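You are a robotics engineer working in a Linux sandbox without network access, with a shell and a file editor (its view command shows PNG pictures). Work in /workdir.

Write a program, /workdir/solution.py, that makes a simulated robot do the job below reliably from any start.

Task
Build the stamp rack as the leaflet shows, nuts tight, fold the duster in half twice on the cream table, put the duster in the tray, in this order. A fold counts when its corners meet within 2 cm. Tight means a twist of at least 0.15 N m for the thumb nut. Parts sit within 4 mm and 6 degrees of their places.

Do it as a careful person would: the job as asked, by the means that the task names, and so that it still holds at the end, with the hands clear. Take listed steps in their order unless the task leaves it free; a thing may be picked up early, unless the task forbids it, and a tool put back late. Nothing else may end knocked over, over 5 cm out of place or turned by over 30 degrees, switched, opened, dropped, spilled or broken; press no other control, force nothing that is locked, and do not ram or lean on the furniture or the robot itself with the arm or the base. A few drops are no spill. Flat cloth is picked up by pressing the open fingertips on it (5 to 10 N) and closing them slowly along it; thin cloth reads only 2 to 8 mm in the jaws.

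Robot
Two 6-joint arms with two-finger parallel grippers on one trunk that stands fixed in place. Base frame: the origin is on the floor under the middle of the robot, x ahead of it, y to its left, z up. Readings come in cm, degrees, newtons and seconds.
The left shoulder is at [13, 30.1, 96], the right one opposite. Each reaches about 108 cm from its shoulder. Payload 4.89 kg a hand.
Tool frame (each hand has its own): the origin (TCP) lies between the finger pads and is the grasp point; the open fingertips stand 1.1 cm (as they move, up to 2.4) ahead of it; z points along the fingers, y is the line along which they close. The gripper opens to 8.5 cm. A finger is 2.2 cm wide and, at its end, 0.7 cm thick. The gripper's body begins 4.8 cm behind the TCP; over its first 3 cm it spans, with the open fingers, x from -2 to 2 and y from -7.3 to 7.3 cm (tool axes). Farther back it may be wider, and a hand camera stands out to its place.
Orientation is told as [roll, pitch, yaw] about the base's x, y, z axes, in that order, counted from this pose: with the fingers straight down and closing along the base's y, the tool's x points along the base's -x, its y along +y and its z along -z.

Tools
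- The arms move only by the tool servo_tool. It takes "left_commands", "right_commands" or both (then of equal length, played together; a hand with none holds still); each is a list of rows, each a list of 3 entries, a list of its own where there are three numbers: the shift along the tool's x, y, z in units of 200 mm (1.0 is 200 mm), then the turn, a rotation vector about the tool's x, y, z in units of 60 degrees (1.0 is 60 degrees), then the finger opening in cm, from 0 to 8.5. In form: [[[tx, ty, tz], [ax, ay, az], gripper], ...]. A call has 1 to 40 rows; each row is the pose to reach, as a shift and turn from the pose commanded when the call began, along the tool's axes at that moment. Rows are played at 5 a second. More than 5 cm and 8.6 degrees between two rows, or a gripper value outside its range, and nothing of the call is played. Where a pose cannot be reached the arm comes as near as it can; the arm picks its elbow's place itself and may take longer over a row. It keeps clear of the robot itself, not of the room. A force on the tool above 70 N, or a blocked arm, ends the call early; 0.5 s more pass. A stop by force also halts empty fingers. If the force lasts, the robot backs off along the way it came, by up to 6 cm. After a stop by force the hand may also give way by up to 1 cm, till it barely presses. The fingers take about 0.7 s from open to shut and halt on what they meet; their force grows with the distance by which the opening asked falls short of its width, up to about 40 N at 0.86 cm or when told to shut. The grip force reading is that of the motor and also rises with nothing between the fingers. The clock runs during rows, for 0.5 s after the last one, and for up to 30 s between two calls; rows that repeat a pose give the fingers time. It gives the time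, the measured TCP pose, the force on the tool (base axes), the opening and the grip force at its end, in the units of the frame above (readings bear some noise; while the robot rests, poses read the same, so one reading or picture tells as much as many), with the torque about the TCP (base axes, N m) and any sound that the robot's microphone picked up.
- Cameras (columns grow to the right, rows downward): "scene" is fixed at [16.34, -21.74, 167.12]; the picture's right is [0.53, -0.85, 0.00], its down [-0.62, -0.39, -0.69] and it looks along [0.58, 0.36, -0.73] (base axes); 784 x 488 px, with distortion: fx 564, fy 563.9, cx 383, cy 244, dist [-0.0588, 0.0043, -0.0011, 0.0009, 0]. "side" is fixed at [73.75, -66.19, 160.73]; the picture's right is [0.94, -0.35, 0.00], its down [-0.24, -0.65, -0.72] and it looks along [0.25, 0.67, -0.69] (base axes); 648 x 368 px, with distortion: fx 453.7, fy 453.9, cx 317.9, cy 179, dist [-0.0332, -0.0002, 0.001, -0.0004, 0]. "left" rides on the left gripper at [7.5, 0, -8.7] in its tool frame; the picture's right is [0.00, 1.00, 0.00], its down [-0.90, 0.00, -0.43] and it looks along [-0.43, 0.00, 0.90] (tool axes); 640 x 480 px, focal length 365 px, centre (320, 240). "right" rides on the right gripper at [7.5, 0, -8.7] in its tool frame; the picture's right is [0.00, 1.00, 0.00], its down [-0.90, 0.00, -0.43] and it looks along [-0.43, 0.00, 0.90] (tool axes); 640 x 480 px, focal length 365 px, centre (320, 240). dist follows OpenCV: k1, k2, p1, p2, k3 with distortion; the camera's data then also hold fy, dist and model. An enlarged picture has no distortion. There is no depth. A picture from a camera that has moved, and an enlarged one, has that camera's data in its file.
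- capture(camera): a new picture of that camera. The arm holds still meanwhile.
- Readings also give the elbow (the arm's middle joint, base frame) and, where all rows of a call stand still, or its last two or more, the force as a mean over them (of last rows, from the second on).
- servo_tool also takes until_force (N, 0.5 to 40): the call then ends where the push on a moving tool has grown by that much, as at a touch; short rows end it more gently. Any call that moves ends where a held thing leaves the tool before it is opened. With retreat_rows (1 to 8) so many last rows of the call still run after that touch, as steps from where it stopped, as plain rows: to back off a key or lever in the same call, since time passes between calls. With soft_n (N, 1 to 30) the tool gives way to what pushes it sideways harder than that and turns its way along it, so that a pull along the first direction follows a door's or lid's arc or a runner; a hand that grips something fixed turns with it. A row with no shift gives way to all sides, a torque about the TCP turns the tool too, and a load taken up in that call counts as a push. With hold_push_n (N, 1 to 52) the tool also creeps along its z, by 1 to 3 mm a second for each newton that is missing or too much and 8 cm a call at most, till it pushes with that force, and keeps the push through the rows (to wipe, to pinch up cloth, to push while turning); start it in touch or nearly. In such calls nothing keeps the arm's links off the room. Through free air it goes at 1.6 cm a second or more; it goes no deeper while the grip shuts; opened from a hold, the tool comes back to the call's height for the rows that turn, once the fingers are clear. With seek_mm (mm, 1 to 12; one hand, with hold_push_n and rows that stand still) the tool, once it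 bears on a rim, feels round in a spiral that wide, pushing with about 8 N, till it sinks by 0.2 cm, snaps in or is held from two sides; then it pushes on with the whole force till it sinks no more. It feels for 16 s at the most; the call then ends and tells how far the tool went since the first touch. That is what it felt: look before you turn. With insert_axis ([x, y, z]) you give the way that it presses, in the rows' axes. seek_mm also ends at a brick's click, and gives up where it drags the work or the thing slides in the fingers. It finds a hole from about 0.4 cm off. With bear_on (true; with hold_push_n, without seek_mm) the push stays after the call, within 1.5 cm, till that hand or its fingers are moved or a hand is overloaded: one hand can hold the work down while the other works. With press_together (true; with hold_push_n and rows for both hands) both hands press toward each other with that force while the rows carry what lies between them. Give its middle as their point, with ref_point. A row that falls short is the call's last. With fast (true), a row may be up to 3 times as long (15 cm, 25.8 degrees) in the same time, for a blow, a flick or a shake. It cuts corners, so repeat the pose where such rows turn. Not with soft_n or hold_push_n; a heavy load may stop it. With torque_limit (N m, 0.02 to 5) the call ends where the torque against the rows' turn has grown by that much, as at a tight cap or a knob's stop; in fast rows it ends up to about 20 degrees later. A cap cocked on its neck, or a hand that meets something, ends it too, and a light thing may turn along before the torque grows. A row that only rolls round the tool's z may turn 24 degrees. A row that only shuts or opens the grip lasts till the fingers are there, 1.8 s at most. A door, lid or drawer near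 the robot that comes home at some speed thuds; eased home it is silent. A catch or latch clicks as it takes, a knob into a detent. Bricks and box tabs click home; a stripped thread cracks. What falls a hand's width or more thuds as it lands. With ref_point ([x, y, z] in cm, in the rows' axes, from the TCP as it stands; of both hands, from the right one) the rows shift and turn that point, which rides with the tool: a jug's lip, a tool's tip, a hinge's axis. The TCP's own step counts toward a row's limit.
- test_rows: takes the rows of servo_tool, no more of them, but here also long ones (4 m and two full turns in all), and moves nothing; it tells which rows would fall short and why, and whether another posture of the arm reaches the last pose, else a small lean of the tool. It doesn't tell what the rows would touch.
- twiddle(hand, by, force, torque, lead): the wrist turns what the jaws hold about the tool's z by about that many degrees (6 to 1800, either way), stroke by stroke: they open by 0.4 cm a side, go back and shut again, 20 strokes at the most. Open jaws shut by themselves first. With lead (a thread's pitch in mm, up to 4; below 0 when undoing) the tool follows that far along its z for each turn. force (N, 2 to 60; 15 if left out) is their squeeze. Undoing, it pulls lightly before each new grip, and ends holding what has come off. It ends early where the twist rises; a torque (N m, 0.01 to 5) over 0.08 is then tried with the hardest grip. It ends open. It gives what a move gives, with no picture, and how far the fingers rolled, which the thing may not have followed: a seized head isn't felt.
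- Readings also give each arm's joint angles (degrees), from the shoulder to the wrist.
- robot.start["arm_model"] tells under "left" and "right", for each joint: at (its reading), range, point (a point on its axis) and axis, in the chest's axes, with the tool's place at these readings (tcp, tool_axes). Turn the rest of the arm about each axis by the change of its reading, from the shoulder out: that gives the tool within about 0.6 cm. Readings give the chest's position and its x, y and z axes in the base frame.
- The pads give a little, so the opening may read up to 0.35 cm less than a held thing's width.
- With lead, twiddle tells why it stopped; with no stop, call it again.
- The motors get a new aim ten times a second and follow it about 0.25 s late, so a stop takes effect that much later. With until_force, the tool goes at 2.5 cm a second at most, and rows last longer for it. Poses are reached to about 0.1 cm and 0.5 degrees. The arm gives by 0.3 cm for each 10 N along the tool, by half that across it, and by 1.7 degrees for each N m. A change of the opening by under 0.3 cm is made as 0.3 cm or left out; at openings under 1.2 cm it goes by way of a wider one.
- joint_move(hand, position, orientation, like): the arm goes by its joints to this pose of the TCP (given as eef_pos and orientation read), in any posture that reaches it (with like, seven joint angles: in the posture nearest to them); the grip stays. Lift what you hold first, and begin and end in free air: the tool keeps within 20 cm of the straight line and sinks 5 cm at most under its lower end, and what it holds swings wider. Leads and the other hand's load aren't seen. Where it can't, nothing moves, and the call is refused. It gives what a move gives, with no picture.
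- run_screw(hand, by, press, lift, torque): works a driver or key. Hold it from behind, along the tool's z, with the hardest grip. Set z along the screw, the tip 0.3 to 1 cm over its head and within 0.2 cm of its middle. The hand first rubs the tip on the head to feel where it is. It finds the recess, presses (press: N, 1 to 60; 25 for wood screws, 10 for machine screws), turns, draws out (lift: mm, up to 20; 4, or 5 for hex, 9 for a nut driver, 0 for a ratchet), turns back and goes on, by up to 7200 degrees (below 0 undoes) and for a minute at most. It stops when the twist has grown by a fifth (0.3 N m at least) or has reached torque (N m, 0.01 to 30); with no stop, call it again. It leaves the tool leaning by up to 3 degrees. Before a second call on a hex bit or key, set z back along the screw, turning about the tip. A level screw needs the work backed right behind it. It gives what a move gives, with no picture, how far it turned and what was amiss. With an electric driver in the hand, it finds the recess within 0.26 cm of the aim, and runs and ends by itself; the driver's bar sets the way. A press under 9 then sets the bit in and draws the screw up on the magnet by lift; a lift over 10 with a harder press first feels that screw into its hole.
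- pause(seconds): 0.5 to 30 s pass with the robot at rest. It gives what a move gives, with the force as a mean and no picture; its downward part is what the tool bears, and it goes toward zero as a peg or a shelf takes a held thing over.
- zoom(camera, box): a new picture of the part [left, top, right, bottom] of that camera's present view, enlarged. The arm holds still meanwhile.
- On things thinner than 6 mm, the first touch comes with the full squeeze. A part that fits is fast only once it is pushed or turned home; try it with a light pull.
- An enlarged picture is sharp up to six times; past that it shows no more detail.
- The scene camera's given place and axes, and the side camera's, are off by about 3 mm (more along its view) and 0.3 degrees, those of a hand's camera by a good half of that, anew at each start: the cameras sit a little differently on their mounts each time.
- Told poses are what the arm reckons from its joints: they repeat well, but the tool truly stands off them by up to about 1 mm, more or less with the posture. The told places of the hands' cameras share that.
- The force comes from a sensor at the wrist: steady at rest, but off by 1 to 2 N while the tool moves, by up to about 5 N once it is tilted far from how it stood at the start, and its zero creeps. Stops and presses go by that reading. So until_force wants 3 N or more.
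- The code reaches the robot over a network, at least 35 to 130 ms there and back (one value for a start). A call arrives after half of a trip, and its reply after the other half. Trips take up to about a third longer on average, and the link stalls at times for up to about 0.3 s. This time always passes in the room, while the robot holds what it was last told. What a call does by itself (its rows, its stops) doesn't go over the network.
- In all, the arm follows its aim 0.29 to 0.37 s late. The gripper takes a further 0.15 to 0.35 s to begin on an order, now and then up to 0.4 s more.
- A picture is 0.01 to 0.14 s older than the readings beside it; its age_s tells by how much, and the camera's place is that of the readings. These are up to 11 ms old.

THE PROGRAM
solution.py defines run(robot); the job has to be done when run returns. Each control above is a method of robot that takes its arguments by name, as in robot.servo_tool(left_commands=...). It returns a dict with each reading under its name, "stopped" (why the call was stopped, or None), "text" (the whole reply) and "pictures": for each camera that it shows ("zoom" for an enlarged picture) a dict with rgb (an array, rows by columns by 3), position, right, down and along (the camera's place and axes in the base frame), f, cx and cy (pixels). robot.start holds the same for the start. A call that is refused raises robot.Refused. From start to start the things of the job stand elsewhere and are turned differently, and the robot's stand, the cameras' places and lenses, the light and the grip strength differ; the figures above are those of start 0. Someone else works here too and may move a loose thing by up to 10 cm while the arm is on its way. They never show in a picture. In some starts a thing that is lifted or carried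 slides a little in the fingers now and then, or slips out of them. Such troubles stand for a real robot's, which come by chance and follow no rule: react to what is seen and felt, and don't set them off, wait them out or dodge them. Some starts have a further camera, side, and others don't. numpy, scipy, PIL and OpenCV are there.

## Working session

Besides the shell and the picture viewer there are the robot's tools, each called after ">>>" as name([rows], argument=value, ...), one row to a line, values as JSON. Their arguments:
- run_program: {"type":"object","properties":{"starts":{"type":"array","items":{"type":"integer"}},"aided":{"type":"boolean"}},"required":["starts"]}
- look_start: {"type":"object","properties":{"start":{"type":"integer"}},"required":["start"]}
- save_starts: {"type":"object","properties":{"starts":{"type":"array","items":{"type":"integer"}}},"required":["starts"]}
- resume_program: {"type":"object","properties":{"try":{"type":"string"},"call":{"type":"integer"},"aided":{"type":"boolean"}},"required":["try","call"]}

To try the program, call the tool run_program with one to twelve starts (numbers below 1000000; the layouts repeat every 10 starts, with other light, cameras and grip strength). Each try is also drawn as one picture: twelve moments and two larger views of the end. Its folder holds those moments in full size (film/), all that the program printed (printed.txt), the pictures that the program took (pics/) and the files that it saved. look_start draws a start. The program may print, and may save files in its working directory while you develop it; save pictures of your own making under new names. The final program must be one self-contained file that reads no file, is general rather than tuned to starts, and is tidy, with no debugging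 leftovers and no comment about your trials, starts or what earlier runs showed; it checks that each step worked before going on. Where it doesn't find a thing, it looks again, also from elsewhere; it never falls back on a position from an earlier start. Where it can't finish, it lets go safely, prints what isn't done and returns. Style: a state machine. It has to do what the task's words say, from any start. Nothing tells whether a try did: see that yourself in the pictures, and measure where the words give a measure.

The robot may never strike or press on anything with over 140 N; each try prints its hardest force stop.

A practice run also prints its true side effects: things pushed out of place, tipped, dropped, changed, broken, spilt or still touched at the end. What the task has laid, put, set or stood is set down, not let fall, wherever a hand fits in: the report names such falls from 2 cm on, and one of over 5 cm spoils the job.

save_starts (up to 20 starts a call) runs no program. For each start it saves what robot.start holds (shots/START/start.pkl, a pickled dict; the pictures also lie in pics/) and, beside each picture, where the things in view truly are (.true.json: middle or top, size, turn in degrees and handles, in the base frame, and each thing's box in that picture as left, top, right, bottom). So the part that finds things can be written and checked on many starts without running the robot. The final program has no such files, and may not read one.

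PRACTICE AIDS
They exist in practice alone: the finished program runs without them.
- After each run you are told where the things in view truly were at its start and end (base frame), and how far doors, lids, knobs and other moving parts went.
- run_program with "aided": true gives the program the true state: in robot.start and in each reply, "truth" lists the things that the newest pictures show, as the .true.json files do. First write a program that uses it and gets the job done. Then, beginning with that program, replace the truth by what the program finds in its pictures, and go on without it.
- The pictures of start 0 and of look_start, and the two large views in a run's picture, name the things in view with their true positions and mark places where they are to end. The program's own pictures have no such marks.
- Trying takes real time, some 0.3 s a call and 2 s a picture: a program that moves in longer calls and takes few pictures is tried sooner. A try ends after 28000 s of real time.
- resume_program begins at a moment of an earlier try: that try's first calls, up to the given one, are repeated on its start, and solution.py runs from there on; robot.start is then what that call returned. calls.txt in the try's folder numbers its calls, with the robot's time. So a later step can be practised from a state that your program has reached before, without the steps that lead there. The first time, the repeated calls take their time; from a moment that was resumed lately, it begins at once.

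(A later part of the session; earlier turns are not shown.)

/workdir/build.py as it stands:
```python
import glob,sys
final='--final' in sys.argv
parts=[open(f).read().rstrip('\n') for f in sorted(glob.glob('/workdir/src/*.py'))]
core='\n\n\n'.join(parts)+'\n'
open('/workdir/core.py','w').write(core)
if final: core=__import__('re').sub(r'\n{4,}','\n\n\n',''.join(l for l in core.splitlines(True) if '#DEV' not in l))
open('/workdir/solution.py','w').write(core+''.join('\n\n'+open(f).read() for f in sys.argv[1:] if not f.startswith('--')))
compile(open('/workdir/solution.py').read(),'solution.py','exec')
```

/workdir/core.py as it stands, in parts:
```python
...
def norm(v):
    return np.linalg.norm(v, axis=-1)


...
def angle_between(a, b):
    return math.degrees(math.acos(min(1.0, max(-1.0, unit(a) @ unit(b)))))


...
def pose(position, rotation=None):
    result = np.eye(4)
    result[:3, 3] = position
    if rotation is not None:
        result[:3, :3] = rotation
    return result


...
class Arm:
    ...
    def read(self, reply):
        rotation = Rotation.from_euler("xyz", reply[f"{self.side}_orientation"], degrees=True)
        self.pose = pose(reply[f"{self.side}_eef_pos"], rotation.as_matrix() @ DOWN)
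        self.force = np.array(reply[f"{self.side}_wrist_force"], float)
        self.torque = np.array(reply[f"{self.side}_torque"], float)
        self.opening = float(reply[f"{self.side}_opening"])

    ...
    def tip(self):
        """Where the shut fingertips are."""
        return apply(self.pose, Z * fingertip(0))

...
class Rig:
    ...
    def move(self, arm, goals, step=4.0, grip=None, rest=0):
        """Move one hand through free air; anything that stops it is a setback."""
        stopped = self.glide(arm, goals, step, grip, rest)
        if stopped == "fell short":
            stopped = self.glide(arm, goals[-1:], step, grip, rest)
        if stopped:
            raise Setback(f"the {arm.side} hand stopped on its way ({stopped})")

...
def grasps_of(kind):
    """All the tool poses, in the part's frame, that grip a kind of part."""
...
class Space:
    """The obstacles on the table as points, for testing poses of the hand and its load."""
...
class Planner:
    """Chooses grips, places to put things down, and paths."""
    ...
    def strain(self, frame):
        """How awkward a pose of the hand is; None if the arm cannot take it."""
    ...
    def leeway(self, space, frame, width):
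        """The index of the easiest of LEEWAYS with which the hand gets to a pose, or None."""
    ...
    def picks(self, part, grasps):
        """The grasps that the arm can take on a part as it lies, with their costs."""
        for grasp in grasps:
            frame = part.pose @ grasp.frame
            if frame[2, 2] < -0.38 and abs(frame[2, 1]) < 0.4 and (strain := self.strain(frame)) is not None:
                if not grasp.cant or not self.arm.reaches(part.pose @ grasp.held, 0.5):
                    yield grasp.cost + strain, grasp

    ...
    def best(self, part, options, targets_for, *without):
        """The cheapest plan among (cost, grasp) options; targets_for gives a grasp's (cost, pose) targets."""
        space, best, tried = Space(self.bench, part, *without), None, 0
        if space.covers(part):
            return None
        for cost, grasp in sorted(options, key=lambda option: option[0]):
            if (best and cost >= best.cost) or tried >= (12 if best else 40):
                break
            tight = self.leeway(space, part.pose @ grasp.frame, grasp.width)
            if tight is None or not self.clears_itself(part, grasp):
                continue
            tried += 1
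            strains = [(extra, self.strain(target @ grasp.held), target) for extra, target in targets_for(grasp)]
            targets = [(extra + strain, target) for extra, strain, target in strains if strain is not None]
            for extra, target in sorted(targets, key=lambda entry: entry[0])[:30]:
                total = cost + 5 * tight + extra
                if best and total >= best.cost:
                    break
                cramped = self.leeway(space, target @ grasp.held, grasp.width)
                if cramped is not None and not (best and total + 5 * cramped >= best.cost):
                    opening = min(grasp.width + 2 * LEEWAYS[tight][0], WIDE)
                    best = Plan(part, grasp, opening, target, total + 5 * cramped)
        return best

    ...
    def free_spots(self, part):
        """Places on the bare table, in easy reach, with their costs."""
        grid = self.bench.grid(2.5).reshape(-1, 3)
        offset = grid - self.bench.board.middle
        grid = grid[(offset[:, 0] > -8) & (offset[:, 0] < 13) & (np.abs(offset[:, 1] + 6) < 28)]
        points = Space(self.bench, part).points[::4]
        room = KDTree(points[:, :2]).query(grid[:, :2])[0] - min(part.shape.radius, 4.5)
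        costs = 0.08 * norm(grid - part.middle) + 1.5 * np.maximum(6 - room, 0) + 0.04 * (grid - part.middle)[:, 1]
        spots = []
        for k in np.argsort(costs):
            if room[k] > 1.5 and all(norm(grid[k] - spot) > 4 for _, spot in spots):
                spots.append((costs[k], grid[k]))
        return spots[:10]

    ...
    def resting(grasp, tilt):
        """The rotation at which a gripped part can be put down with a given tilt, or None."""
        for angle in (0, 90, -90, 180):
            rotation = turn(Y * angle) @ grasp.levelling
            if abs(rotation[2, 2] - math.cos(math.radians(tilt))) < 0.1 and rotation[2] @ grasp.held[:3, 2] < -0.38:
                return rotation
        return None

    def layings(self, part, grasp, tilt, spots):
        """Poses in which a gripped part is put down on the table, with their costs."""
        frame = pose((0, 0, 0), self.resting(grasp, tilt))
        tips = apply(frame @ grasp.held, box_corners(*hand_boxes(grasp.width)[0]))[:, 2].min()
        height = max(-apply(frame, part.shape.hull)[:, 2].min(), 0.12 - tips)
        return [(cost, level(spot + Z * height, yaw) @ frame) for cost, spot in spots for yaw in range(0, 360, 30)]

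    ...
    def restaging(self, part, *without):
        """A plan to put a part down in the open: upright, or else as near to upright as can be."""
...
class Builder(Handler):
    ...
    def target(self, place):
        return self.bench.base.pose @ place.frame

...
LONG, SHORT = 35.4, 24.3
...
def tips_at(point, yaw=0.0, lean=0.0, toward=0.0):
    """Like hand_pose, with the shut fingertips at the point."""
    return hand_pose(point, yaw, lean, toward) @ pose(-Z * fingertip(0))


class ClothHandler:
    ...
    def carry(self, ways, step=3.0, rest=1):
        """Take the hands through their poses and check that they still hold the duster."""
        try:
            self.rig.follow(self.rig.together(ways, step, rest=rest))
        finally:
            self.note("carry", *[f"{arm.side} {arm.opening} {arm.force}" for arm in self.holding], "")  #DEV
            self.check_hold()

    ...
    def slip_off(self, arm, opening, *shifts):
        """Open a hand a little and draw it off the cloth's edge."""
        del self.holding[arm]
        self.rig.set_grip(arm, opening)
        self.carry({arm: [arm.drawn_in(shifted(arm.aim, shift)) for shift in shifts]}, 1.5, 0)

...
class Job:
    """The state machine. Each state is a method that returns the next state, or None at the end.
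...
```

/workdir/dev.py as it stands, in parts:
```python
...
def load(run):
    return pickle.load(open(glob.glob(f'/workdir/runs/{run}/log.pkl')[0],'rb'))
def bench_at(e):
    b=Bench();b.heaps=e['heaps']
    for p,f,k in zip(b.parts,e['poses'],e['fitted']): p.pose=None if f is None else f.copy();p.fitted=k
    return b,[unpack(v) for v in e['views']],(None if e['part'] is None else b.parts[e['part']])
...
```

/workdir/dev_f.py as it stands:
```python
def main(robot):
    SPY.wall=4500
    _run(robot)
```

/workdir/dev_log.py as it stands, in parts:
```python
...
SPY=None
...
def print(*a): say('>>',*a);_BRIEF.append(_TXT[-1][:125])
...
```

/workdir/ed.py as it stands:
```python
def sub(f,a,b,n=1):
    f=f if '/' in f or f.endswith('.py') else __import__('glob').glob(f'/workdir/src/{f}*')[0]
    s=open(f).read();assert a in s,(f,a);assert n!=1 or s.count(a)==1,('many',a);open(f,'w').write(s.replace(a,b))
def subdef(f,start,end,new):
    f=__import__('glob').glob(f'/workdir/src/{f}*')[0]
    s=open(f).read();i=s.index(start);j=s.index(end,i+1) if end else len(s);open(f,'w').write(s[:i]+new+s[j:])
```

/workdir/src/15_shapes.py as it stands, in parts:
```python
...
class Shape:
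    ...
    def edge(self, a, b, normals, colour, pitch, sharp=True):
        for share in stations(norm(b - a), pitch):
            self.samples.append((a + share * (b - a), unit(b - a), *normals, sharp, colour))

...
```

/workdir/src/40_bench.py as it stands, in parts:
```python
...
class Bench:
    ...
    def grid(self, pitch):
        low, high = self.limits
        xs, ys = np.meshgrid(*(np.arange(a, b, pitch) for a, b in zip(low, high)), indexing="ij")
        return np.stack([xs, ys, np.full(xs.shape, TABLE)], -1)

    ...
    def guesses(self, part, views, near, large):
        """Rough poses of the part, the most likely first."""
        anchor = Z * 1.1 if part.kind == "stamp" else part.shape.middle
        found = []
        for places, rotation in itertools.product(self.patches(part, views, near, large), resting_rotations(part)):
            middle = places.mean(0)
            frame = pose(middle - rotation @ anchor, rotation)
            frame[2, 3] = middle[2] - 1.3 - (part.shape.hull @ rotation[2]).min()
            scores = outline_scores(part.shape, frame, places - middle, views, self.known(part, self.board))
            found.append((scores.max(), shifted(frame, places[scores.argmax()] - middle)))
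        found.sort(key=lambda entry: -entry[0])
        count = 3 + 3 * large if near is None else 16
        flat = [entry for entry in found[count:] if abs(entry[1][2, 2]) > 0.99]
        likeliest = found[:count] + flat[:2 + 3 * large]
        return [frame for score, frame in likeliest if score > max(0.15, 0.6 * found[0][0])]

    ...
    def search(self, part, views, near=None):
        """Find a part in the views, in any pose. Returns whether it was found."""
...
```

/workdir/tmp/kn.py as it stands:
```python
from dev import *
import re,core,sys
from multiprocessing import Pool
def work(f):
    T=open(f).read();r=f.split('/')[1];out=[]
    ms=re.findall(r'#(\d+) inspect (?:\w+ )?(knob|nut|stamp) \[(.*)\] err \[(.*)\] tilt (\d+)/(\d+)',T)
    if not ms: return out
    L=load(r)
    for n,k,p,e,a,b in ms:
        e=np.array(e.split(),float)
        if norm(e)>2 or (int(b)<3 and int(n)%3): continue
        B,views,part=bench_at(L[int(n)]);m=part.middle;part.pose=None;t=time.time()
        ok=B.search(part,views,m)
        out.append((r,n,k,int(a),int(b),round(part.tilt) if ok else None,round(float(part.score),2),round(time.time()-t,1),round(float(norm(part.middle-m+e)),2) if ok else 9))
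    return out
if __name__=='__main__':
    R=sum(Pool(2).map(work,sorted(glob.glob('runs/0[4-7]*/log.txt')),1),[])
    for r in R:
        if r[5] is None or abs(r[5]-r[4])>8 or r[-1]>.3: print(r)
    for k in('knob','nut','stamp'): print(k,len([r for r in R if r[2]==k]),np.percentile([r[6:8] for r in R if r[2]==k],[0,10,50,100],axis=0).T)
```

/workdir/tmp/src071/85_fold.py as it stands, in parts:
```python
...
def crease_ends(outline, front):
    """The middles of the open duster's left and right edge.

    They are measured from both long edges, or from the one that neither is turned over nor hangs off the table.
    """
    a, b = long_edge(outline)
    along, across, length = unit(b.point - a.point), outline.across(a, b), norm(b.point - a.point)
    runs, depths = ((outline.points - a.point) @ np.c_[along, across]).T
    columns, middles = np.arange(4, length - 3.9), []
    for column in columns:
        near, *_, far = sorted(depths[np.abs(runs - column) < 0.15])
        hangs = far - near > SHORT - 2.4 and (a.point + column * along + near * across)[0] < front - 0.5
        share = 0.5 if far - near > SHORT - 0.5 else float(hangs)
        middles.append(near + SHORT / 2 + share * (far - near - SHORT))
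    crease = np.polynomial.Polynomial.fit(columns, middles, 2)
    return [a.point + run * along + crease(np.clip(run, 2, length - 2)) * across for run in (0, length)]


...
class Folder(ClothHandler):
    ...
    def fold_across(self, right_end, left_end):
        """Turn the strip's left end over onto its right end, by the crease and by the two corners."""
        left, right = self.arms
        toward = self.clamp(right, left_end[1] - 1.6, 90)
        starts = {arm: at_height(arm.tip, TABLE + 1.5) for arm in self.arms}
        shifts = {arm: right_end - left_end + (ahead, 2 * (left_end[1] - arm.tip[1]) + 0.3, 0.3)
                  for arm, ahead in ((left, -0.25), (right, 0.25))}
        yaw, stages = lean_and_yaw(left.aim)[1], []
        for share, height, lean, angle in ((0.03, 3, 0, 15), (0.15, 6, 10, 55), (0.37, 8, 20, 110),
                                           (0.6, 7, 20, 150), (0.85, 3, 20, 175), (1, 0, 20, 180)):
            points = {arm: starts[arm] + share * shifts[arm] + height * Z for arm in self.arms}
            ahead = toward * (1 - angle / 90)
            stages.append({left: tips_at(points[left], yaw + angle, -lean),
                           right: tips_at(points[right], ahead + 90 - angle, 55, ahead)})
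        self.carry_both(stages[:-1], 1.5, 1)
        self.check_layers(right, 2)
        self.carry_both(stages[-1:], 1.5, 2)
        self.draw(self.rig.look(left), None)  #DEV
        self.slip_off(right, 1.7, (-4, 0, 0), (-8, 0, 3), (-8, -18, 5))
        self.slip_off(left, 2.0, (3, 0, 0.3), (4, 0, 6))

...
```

```bash
cd /workdir && export PYTHONPATH=$PYTHONPATH:/workdir && cat > tmp/pl.py <<'E'
from dev import *
L=load('071_start204')
for n in (52,88,105):
    B,views,part=bench_at(L[n]);P=Planner(B,LEFT);t=time.time();plan=P.restaging(part);print(n,plan.grasp.slant,plan.target[:3,3],round(time.time()-t,1),len(B.heaps))
    print([tuple(s[:2].round()) .__repr__().replace('np.float64','') for c,s in P.free_spots(part)])
    space=Space(B,part)
    g=next(g for g in grasps_of('nut') if g.slant==150 and g.yaw==195 and g.cost==0)
    gs=[g for g in grasps_of('nut') if g.yaw==180 and 110<=abs(g.slant)<=160 and g.width>2]
    pk={id(g):c for c,g in P.picks(part,gs)}
    print([(g.slant,g.cost,round(pk[id(g)]),P.leeway(space,part.pose@g.frame,g.width),P.resting(g,90) is not None) for g in gs if id(g) in pk and P.leeway(space,part.pose@g.frame,g.width) is not None])
    if n==52:
        ok=[g for g in gs if id(g) in pk and P.leeway(space,part.pose@g.frame,g.width) is not None and P.resting(g,90) is not None]
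        G=B.grid(2.5);pts=space.points
        for row in G[::-1][4:]:
            s=''
            for p in row[::-1]:
                if norm(pts[:,:2]-p[:2]).min()<2.9: s+=' #' if norm(pts[:,:2]-p[:2]).min()<1.3 else '  ';continue
                k=sum(1 for g in ok for c,tg in P.layings(part,g,90,[(0,p)]) if P.strain(tg@g.held) is not None and P.leeway(space,tg@g.held,g.width) is not None)
                s+=f'{k:2d}' if k else ' .'
            print(f'{row[0,0]:5.0f}',s)
        print(G[0,::-1,1].round()[::5])
E
time python3 tmp/pl.py
```

```text
52 -180 [79.6  32.16 75.4 ] 1.5 210
['((80.0), (32.0))', '((80.0), (22.0))', '((92.0), (27.0))', '((80.0), (17.0))', '((80.0), (70.0))', '((85.0), (70.0))', '((75.0), (70.0))', '((80.0), (27.0))', '((75.0), (25.0))', '((85.0), (32.0))']
[(-160, 8.0, 9, 0, False), (150, 8.0, 17, 0, True), (160, 8.0, 12, 0, False)]
   97  # # # . . . 1 . . # # # # # # # # # # . . . . . . .       . .
   95  # # # . . . . . . # # # # # # # # # # . . . . .     # # # . .
   92  # #   . . .       # # # # # # # # # # . . . . # # # # # #   .
   90  # #   . .   # # # # # # # # # # # # # . . . 1 # # # # # # # .
   87        1 1   # # # # # # # # # # # . .   #   . # # # # # # # 1
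   85  . . 1 1 1   # # # # # # # # # # # . . # # # .       # # # # 1
   82  1 . 1 1 1   # # # # # # # # # # # 1 .   #   . 1 .   # # #   1
   80  1 1 1 1 1   # # # # # # # # # # # 1 . . . 1 . 1 1   # # #   1
   77  1 1 1 1 1   # # # # # # # # # # # . 1 . . . 1 1 . .       1 2
   75  2 1 1 1 1   # # # # # # # # # # # .   #   .   #   1 1 1 2 2 2
   72  3 3 2 1 1   # # # # # # # # # # # .   # # . # # # 1 2 2 2 3 2
   70  3 3 2 1 1   # # # # # # # # # # # .       .   #   2 2 2 3 3 3
   67  3 3 3 2 2 2                       2 2 3 2 3 3 4 4 4 3 2 3 4 5
   65  3 4 4 3 2 2 2 2 2 2 2 2 2 3 4 3 3 3 5 4 4 4 5 4 5 4 4 4 5 4 4
[77. 65. 52. 40. 27. 15.  2.]
88 -180 [92.1  24.66 75.4 ] 0.5 138
['((92.0), (25.0))', '((80.0), (22.0))', '((80.0), (32.0))', '((87.0), (22.0))', '((82.0), (70.0))', '((92.0), (20.0))', '((77.0), (70.0))', '((72.0), (70.0))', '((77.0), (17.0))', '((80.0), (27.0))']
[(150, 8.0, 17, 1, True), (160, 8.0, 12, 0, False)]
105 150 [79.6  17.16 75.63] 0.4 219
['((80.0), (17.0))', '((80.0), (22.0))', '((92.0), (25.0))', '((80.0), (32.0))', '((75.0), (25.0))', '((85.0), (22.0))', '((80.0), (70.0))', '((75.0), (70.0))', '((80.0), (27.0))', '((85.0), (32.0))']
[(-160, 8.0, 9, 0, False), (-150, 8.0, 13, 0, True), (150, 8.0, 17, 0, True), (160, 8.0, 12, 0, False)]
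real	0m5.702s
user	0m5.675s
sys	0m0.066s
```

```bash
cd /workdir && export PYTHONPATH=$PYTHONPATH:/workdir && python3 - <<'E'
from ed import *
sub('50',"sorted(targets, key=lambda entry: entry[0])[:30]:","sorted(targets, key=lambda entry: entry[0])[:30 if best else None]:")
sub('50',"""        spots = []
        for k in np.argsort(costs):""","""        # A hand that leans far over to right a part has more room near the table's edge.
        costs += 0.15 * (grid - self.bench.board.middle)[:, 0] * (part.tilt > 45)
        spots = []
        for k in np.argsort(costs):""")
sub('85',"""        self.slip_off(right, 1.7, (-4, 0, 0), (-8, 0, 3), (-8, -18, 5))
""","""        self.slip_off(right, 1.7, (-4, 0, 0))
        way = [tips_at(right.tip + shift, -90, 55) for shift in ((-4, 0, 3), (-4, -18, 5))]
        self.carry({right: way}, 1.5, 0)
""")
sub('85',"2 * (left_end[1] - arm.tip[1]) + 0.3, 0.3)","2 * (left_end[1] - arm.tip[1]) + 0.05, 0.3)")
sub('85',"((left, -0.25), (right, 0.25))","((left, -0.15), (right, 0.35))")
sub('85',"middles.append(near + SHORT / 2 + share","middles.append(near + SHORT / 2 - 0.1 + share")
E
python3 build.py dev_log.py dev_c.py dev_f.py; cat > tmp/pl2.py <<'E'
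from dev import *
import re
from multiprocessing import Pool
def work(f):
    T=open(f).read();r=f.split('/')[1];out=[]
    ms=re.findall(r'#(\d+) inspect (?:\w+ )?(knob|nut|stamp|post) .* tilt (\d+)/\d+.*\n.*take .* slant (\S+) .* cost (\d+) \[(.*)\]',T)
    ms=[m for m in ms if int(m[2])>45]
    if not ms: return out
    L=load(r)
    for n,k,a,sl,c,tg in ms:
        B,views,part=bench_at(L[int(n)]);t=time.time();p=Planner(B,LEFT).restaging(part)
        out.append((r,n,k,int(a),sl,c,tg,p and (p.grasp.slant,round(p.cost),round(angle_between(p.target[:3,2],Z)),p.target[:2,3].round()),round(time.time()-t,1)))
    return out
if __name__=='__main__':
    R=sum(Pool(2).map(work,sorted(glob.glob('runs/0[4-7]*/log.txt')),1),[])
    print(len(R),np.percentile([r[-1] for r in R],[50,90,100]),np.mean([int(r[5]) for r in R]),np.mean([r[7][1] for r in R if r[7]]),np.percentile([r[7][3][0] for r in R if r[7]],[0,10,50,90]),np.percentile([float(r[6].split()[0]) for r in R],[0,10,50,90]))
    for r in R:
        if not r[7] or r[7][2]>r[3]-30: print(r)
E
time python3 tmp/pl2.py; grep -n "(-4, -18" -B3 -A3 src/85_fold.py
```

```text
110 [0.3 0.5 0.9] 29.545454545454547 36.08181818181818 [67. 67. 67. 82.] [66.83 67.04 71.93 79.6 ]
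('040_start122', '47', 'stamp', 98, '170', '18', '79.57 31.99 75.6 ', (170, 17, 90, array([67., 32.])), 0.5)
('040_start125', '1', 'stamp', 90, '110', '41', '69.58 22.17 75.59', (110, 40, 90, array([67., 22.])), 0.4)
('043_start152', '47', 'stamp', 98, '170', '18', '79.49 32.08 75.6 ', (170, 17, 90, array([67., 32.])), 0.3)
('043_start152', '66', 'stamp', 52, '-70', '19', '76.99 32.08 75.6 ', (-70, 19, 90, array([67., 27.])), 0.6)
('043_start152', '69', 'stamp', 90, '-90', '0', '79.49 29.58 75.6 ', (-90, 0, 90, array([67., 30.])), 0.4)
('043_start155', '1', 'stamp', 89, '-100', '35', '69.55 21.85 75.59', (-100, 34, 90, array([67., 22.])), 0.5)
('047_start162', '47', 'stamp', 98, '170', '22', '79.47 31.95 75.6 ', (170, 21, 90, array([67., 32.])), 0.3)
('047_start165', '1', 'stamp', 89, '-100', '35', '69.42 22.1  75.59', (-100, 34, 90, array([67., 22.])), 0.5)
('064_start195', '1', 'stamp', 90, '-100', '35', '69.47 22.07 75.59', (-100, 34, 90, array([67., 22.])), 0.5)
('064_start202', '47', 'stamp', 98, '170', '17', '79.47 31.95 75.6 ', (170, 17, 90, array([67., 32.])), 0.3)
('071_start205', '1', 'stamp', 89, '-100', '35', '69.64 22.03 75.59', (-100, 34, 90, array([67., 22.])), 0.4)
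('071_start211', '87', 'knob', 64, '-70', '5', '82.08 29.59 75.3 ', (-70, 4, 90, array([72., 30.])), 0.6)
('071_start211', '90', 'knob', 69, '-80', '2', '82.08 29.59 75.3 ', (-80, 2, 90, array([72., 25.])), 0.6)
('071_start212', '47', 'stamp', 98, '170', '18', '79.34 32.19 75.6 ', (170, 17, 90, array([67., 32.])), 0.3)
('071_start215', '1', 'stamp', 89, '110', '41', '69.7  21.93 75.59', (110, 40, 90, array([67., 22.])), 0.4)
231-        self.carry_both(stages[-1:], 1.5, 2)
232-        self.draw(self.rig.look(left), None)  #DEV
233-        self.slip_off(right, 1.7, (-4, 0, 0))
234:        way = [tips_at(right.tip + shift, -90, 55) for shift in ((-4, 0, 3), (-4, -18, 5))]
235-        self.carry({right: way}, 1.5, 0)
236-        self.slip_off(left, 2.0, (3, 0, 0.3), (4, 0, 6))
237-
real	0m20.813s
user	0m39.161s
sys	0m0.412s
```

```bash
cd /workdir && export PYTHONPATH=$PYTHONPATH:/workdir && python3 - <<'E'
from ed import *
sub('50',"(part.tilt > 45)","(part.tilt > 135)")
sub('50',"to right a part has","to tip an upturned part has")
E
python3 build.py dev_log.py dev_c.py dev_f.py; sed -i 's/if not r\[7\] or r\[7\]\[2\]>r\[3\]-30: print(r)/if not r[7] or abs(r[7][1]-int(r[5]))>4 or (r[3]>135 and r[0]!="071_start204"): print(r)/' tmp/pl2.py; time python3 tmp/pl2.py
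```

```text
110 [0.3 0.5 1. ] 29.545454545454547 36.91818181818182 [67. 67. 72. 82.] [66.83 67.04 71.93 79.6 ]
('040_start125', '5', 'knob', 180, '150', '50', '67.08 29.67 75.68', (150, 48, 90, array([67., 30.])), 0.4)
('040_start127', '35', 'nut', 180, '150', '48', '69.58 32.08 75.63', (150, 41, 90, array([67., 35.])), 0.3)
('040_start128', '76', 'knob', 180, '150', '40', '69.47 44.42 75.68', (150, 39, 90, array([67., 44.])), 0.3)
('043_start154', '105', 'knob', 180, '150', '47', '71.98 29.46 75.68', (150, 41, 90, array([72., 24.])), 1.0)
('043_start155', '5', 'knob', 180, '150', '49', '67.05 69.35 75.68', (150, 48, 90, array([67., 69.])), 0.4)
('043_start158', '76', 'knob', 180, '150', '40', '69.33 44.41 75.68', (150, 39, 90, array([67., 44.])), 0.3)
('043_start158', '88', 'knob', 180, '150', '40', '69.33 44.41 75.68', (150, 39, 90, array([67., 44.])), 0.3)
('047_start164', '95', 'knob', 180, '150', '46', '74.54 24.73 75.68', (150, 45, 90, array([72., 25.])), 0.6)
('047_start165', '5', 'knob', 180, '150', '49', '66.92 69.6  75.68', (150, 48, 90, array([67., 70.])), 0.4)
('047_start166', '86', 'knob', 180, '150', '53', '69.42 34.36 75.68', (150, 52, 90, array([67., 34.])), 0.5)
('047_start166', '94', 'knob', 180, '150', '38', '66.92 34.36 75.68', (150, 39, 90, array([67., 37.])), 0.6)
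('047_start168', '76', 'knob', 180, '150', '41', '69.59 39.45 75.68', (150, 40, 90, array([67., 39.])), 0.3)
('047_start169', '45', 'nut', 180, '150', '37', '67.08 26.97 75.63', (150, 36, 90, array([67., 27.])), 0.3)
('064_start195', '5', 'knob', 180, '140', '55', '69.47 72.07 75.57', (150, 64, 90, array([67., 72.])), 0.6)
('064_start198', '80', 'knob', 180, '150', '40', '69.46 44.45 75.68', (150, 39, 90, array([67., 44.])), 0.4)
('071_start204', '49', 'nut', 180, '170', '15', '79.6  32.16 75.4 ', (150, 58, 90, array([82., 70.])), 0.5)
('071_start204', '52', 'nut', 180, '-180', '3', '79.6  32.16 75.4 ', (150, 53, 90, array([82., 70.])), 0.4)
('071_start204', '55', 'nut', 180, '-180', '3', '79.6  32.16 75.4 ', (150, 53, 90, array([82., 70.])), 0.4)
('071_start204', '58', 'nut', 180, '-180', '3', '79.6  32.16 75.4 ', (150, 53, 90, array([82., 70.])), 0.4)
('071_start204', '61', 'nut', 180, '-180', '3', '79.6  32.16 75.4 ', (150, 53, 90, array([82., 70.])), 0.4)
('071_start204', '67', 'nut', 180, '-180', '3', '79.6  32.16 75.4 ', (150, 53, 90, array([82., 70.])), 0.4)
('071_start204', '70', 'nut', 180, '-180', '3', '79.6  32.16 75.4 ', (150, 53, 90, array([82., 70.])), 0.4)
('071_start204', '73', 'nut', 180, '-180', '3', '79.6  32.16 75.4 ', (150, 53, 90, array([82., 70.])), 0.5)
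('071_start204', '76', 'nut', 180, '-180', '3', '79.6  32.16 75.4 ', (150, 53, 90, array([82., 70.])), 0.4)
('071_start204', '79', 'nut', 180, '-180', '3', '79.6  32.16 75.4 ', (150, 53, 90, array([82., 70.])), 0.5)
('071_start204', '85', 'nut', 180, '-180', '2', '92.1  24.66 75.4 ', (150, 53, 90, array([82., 70.])), 0.5)
('071_start204', '88', 'nut', 180, '-180', '1', '92.1  24.66 75.4 ', (150, 59, 90, array([82., 70.])), 0.4)
('071_start204', '91', 'nut', 180, '-180', '1', '92.1  24.66 75.4 ', (150, 59, 90, array([82., 70.])), 0.4)
('071_start204', '94', 'nut', 180, '-180', '1', '92.1  24.66 75.4 ', (150, 59, 90, array([82., 70.])), 0.4)
('071_start204', '97', 'nut', 180, '-180', '1', '92.1  24.66 75.4 ', (150, 59, 90, array([82., 70.])), 0.4)
('071_start204', '102', 'nut', 180, '-180', '4', '79.6  17.16 75.4 ', (150, 64, 90, array([82., 70.])), 0.4)
('071_start204', '105', 'nut', 180, '150', '61', '79.6  17.16 75.63', (150, 55, 90, array([82., 70.])), 0.5)
('071_start205', '5', 'knob', 180, '150', '50', '67.14 69.53 75.68', (150, 49, 90, array([67., 70.])), 0.4)
('071_start208', '79', 'knob', 180, '150', '40', '69.53 44.59 75.68', (150, 39, 90, array([67., 45.])), 0.3)
('071_start211', '96', 'knob', 180, '150', '40', '72.08 32.09 75.68', (150, 39, 90, array([72., 37.])), 0.7)
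('071_start215', '5', 'knob', 180, '150', '49', '67.2  29.43 75.68', (150, 48, 90, array([67., 29.])), 0.5)
real	0m20.441s
user	0m38.708s
sys	0m0.320s
```

```bash
cd /workdir && export PYTHONPATH=$PYTHONPATH:/workdir && python3 - <<'E'
from ed import *
sub('50',"""        # A hand that leans far over to tip an upturned part has more room near the table's edge.
        costs += 0.15 * (grid - self.bench.board.middle)[:, 0] * (part.tilt > 135)
""","")
sub('40',"if near is None else 16","if near is None else 32")
E
python3 build.py dev_log.py dev_c.py dev_f.py; python3 tmp/pl2.py | grep "^110\|204" | cut -c1-130 | head -20; python3 tmp/kn.py
cat > tmp/sv.py <<'E'
from dev import *
import re,core,importlib.util
from multiprocessing import Pool
def work(f):
    r=f.split('/')[1];out=[];L=load(r)
    for n,e in enumerate(L):
        if e['label']!='survey' or n>0: continue
        B,views,_=bench_at(e);old=[None if p.pose is None else p.middle for p in B.parts[9:12]]
        for p in B.parts[9:12]: p.pose=None
        for p in B.parts[9:12]: B.search(p,views)
        new=[None if p.pose is None else p.middle for p in B.parts[9:12]]
        bad=[o for o in old if o is not None and not any(x is not None and norm(x-o)<.8 for x in new)]
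        if bad or any(o is None for o in old): out.append((r,n,old,new))
    return out
if __name__=='__main__':
    F=sorted(glob.glob('runs/0[4-7]*/log.txt'))
    for r in sum(Pool(2).map(work,F,1),[]): print(r)
    print(len(F))
E
time python3 tmp/sv.py
cat > dev_t.py <<'E'
def main(robot):
    SPY.wall=200
    J=Job(robot);F=J.folder;rig=J.rig;right=F.right
    for ahead,x,y in((-30,57.0,15),(-35,57.2,17),(0,57.0,0)):
        try:
            rig.move(right,[tips_at(np.array([x-5,y-10,85.]),-90,55),tips_at(np.array([x,y,75.8]),ahead-90,55,ahead)],grip=1.7)
            F.holding[right]=0
            F.slip_off(right, 1.7, (-4, 0, 0))
            way = [tips_at(right.tip + shift, -90, 55) for shift in ((-4, 0, 3), (-4, -18, 5))]
            print(rig.reply['right_joint angles'])
            F.carry({right: way}, 1.5, 0);print('ok',ahead,right.tip)
        except Setback as s: print(ahead,s)
E
python3 build.py dev_log.py dev_c.py dev_t.py
```

```text
110 [0.3 0.5 0.9] 29.545454545454547 37.13636363636363 [67. 67. 72. 82.] [66.83 67.04 71.93 79.6 ]
('071_start204', '49', 'nut', 180, '170', '15', '79.6  32.16 75.4 ', (150, 57, 90, array([85., 70.])), 0.5)
('071_start204', '52', 'nut', 180, '-180', '3', '79.6  32.16 75.4 ', (150, 52, 90, array([85., 70.])), 0.4)
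('071_start204', '55', 'nut', 180, '-180', '3', '79.6  32.16 75.4 ', (150, 52, 90, array([85., 70.])), 0.4)
('071_start204', '58', 'nut', 180, '-180', '3', '79.6  32.16 75.4 ', (150, 52, 90, array([85., 70.])), 0.4)
('071_start204', '61', 'nut', 180, '-180', '3', '79.6  32.16 75.4 ', (150, 52, 90, array([85., 70.])), 0.4)
('071_start204', '67', 'nut', 180, '-180', '3', '79.6  32.16 75.4 ', (150, 53, 90, array([85., 70.])), 0.4)
('071_start204', '70', 'nut', 180, '-180', '3', '79.6  32.16 75.4 ', (150, 53, 90, array([85., 70.])), 0.4)
('071_start204', '73', 'nut', 180, '-180', '3', '79.6  32.16 75.4 ', (150, 53, 90, array([85., 70.])), 0.4)
('071_start204', '76', 'nut', 180, '-180', '3', '79.6  32.16 75.4 ', (150, 53, 90, array([85., 70.])), 0.4)
('071_start204', '79', 'nut', 180, '-180', '3', '79.6  32.16 75.4 ', (150, 53, 90, array([85., 70.])), 0.5)
('071_start204', '85', 'nut', 180, '-180', '2', '92.1  24.66 75.4 ', (150, 53, 90, array([80., 70.])), 0.4)
('071_start204', '88', 'nut', 180, '-180', '1', '92.1  24.66 75.4 ', (150, 59, 90, array([82., 70.])), 0.4)
('071_start204', '91', 'nut', 180, '-180', '1', '92.1  24.66 75.4 ', (150, 59, 90, array([82., 70.])), 0.3)
('071_start204', '94', 'nut', 180, '-180', '1', '92.1  24.66 75.4 ', (150, 59, 90, array([82., 70.])), 0.4)
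('071_start204', '97', 'nut', 180, '-180', '1', '92.1  24.66 75.4 ', (150, 59, 90, array([82., 70.])), 0.4)
('071_start204', '102', 'nut', 180, '-180', '4', '79.6  17.16 75.4 ', (150, 64, 90, array([82., 70.])), 0.4)
('071_start204', '105', 'nut', 180, '150', '61', '79.6  17.16 75.63', (150, 55, 90, array([80., 70.])), 0.4)
('043_start154', '105', 'knob', 180, 180, 90, 0.34, 1.0, 0.26)
('043_start158', '33', 'nut', 0, 0, 0, 0.7, 0.3, 0.37)
('043_start158', '76', 'knob', 180, 180, 180, 0.52, 0.8, 0.31)
('043_start158', '88', 'knob', 180, 180, 180, 0.51, 0.8, 0.34)
('047_start164', '95', 'knob', 180, 180, 68, 0.31, 1.2, 0.3)
('047_start166', '86', 'knob', 180, 180, 91, 0.34, 1.0, 0.27)
('047_start166', '94', 'knob', 180, 180, 67, 0.33, 1.0, 0.3)
('071_start211', '93', 'knob', 72, 90, 66, 0.53, 0.8, 0.23)
knob 115 [[0.31 0.53 0.67 0.75]
 [0.7  0.8  0.9  1.3 ]]
nut 83 [[0.61 0.74 0.79 0.87]
 [0.3  0.3  0.3  0.5 ]]
stamp 95 [[0.42 0.49 0.59 0.79]
 [0.2  0.3  0.4  1.3 ]]
109
real	2m22.688s
user	4m31.152s
sys	0m1.132s
```

>>> run_program(starts=[208], aided=true)

```text
start 208: the program ran to its end; ended at 42 s after 13 calls; force stops 0; side effects: none; picture: runs/073_start208/film.png
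truly, at the start (base frame, cm): stamp rack base middle [94.6, 53.1, 75.1], turned -90.0 degrees; small ink pad middle [90.1, 70.1, 74.8], turned -88.0 degrees; rack post middle [81.5, 74.0, 80.0], turned -90.0 degrees; rack post middle [81.5, 56.0, 80.0], turned -90.0 degrees; slotted bar middle [67.5, 65.0, 76.9], turned -90.0 degrees; round stamp middle [80.5, 65.0, 78.5], turned -90.0 degrees; round stamp middle [76.0, 50.6, 76.9], turned -86.0 degrees; round stamp middle [80.5, 69.6, 78.5], turned -90.0 degrees; thumb nut middle [91.9, 79.8, 74.7], turned -64.0 degrees; thumb nut middle [60.9, 66.4, 74.7], turned 48.0 degrees; stamp knob middle [68.1, 79.3, 75.1], turned 76.0 degrees; stamp knob middle [74.0, 65.0, 76.7], turned 90.0 degrees; stamp knob middle [84.4, 82.6, 75.1], turned -4.0 degrees; duster middle [78.7, 22.1, 76.0], its own corners [[72.4, 17.9, 74.1], [71.4, 27.4, 75.8], [83.4, 24.0, 74.1], [86.2, 13.7, 74.1]], 31% lying open; cream table top [98.5, 34.0, 74.0], turned -90.0 degrees; duster tray top [76.2, -5.1, 74.4], turned -70.0 degrees
truly, at the end (base frame, cm): stamp rack base middle [94.6, 53.1, 75.1], turned -90.0 degrees; small ink pad middle [90.1, 70.1, 74.8], turned -88.0 degrees; rack post middle [81.5, 74.0, 80.0], turned -90.0 degrees; rack post middle [81.5, 56.0, 80.0], turned -90.0 degrees; slotted bar middle [67.5, 65.0, 76.9], turned -90.0 degrees; round stamp middle [80.5, 65.0, 78.5], turned -90.0 degrees; round stamp middle [76.0, 50.6, 76.9], turned -86.0 degrees; round stamp middle [80.5, 69.6, 78.5], turned -90.0 degrees; thumb nut middle [91.9, 79.8, 74.7], turned -64.0 degrees; thumb nut middle [60.9, 66.4, 74.7], turned 48.0 degrees; stamp knob middle [68.1, 79.3, 75.1], turned 76.0 degrees; stamp knob middle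 [74.0, 65.0, 76.7], turned 90.0 degrees; stamp knob middle [84.4, 82.6, 75.1], turned -4.0 degrees; duster middle [78.7, 22.1, 76.0], its own corners [[72.4, 17.9, 74.1], [71.4, 27.4, 75.8], [83.4, 24.0, 74.1], [86.2, 13.7, 74.1]], 31% lying open; cream table top [98.5, 34.0, 74.0], turned -90.0 degrees; duster tray top [76.2, -5.1, 74.4], turned -70.0 degrees
[3 7s] >> [57.0, 57.1, 0.0, 80.4, 142.2, 145.0, 174.4]
[4 11s] >> ok -30 [48.97 -2.98 80.78]
[7 23s] >> -35 the right hand stopped on its way (out of reach)
[12 38s] >> [43.1, 51.5, 0.0, 118.4, 216.1, 123.8, 118.2]
[13 42s] >> ok 0 [ 49.05 -18.    80.81]
[13 42s] >> END real 31 pics 0
```

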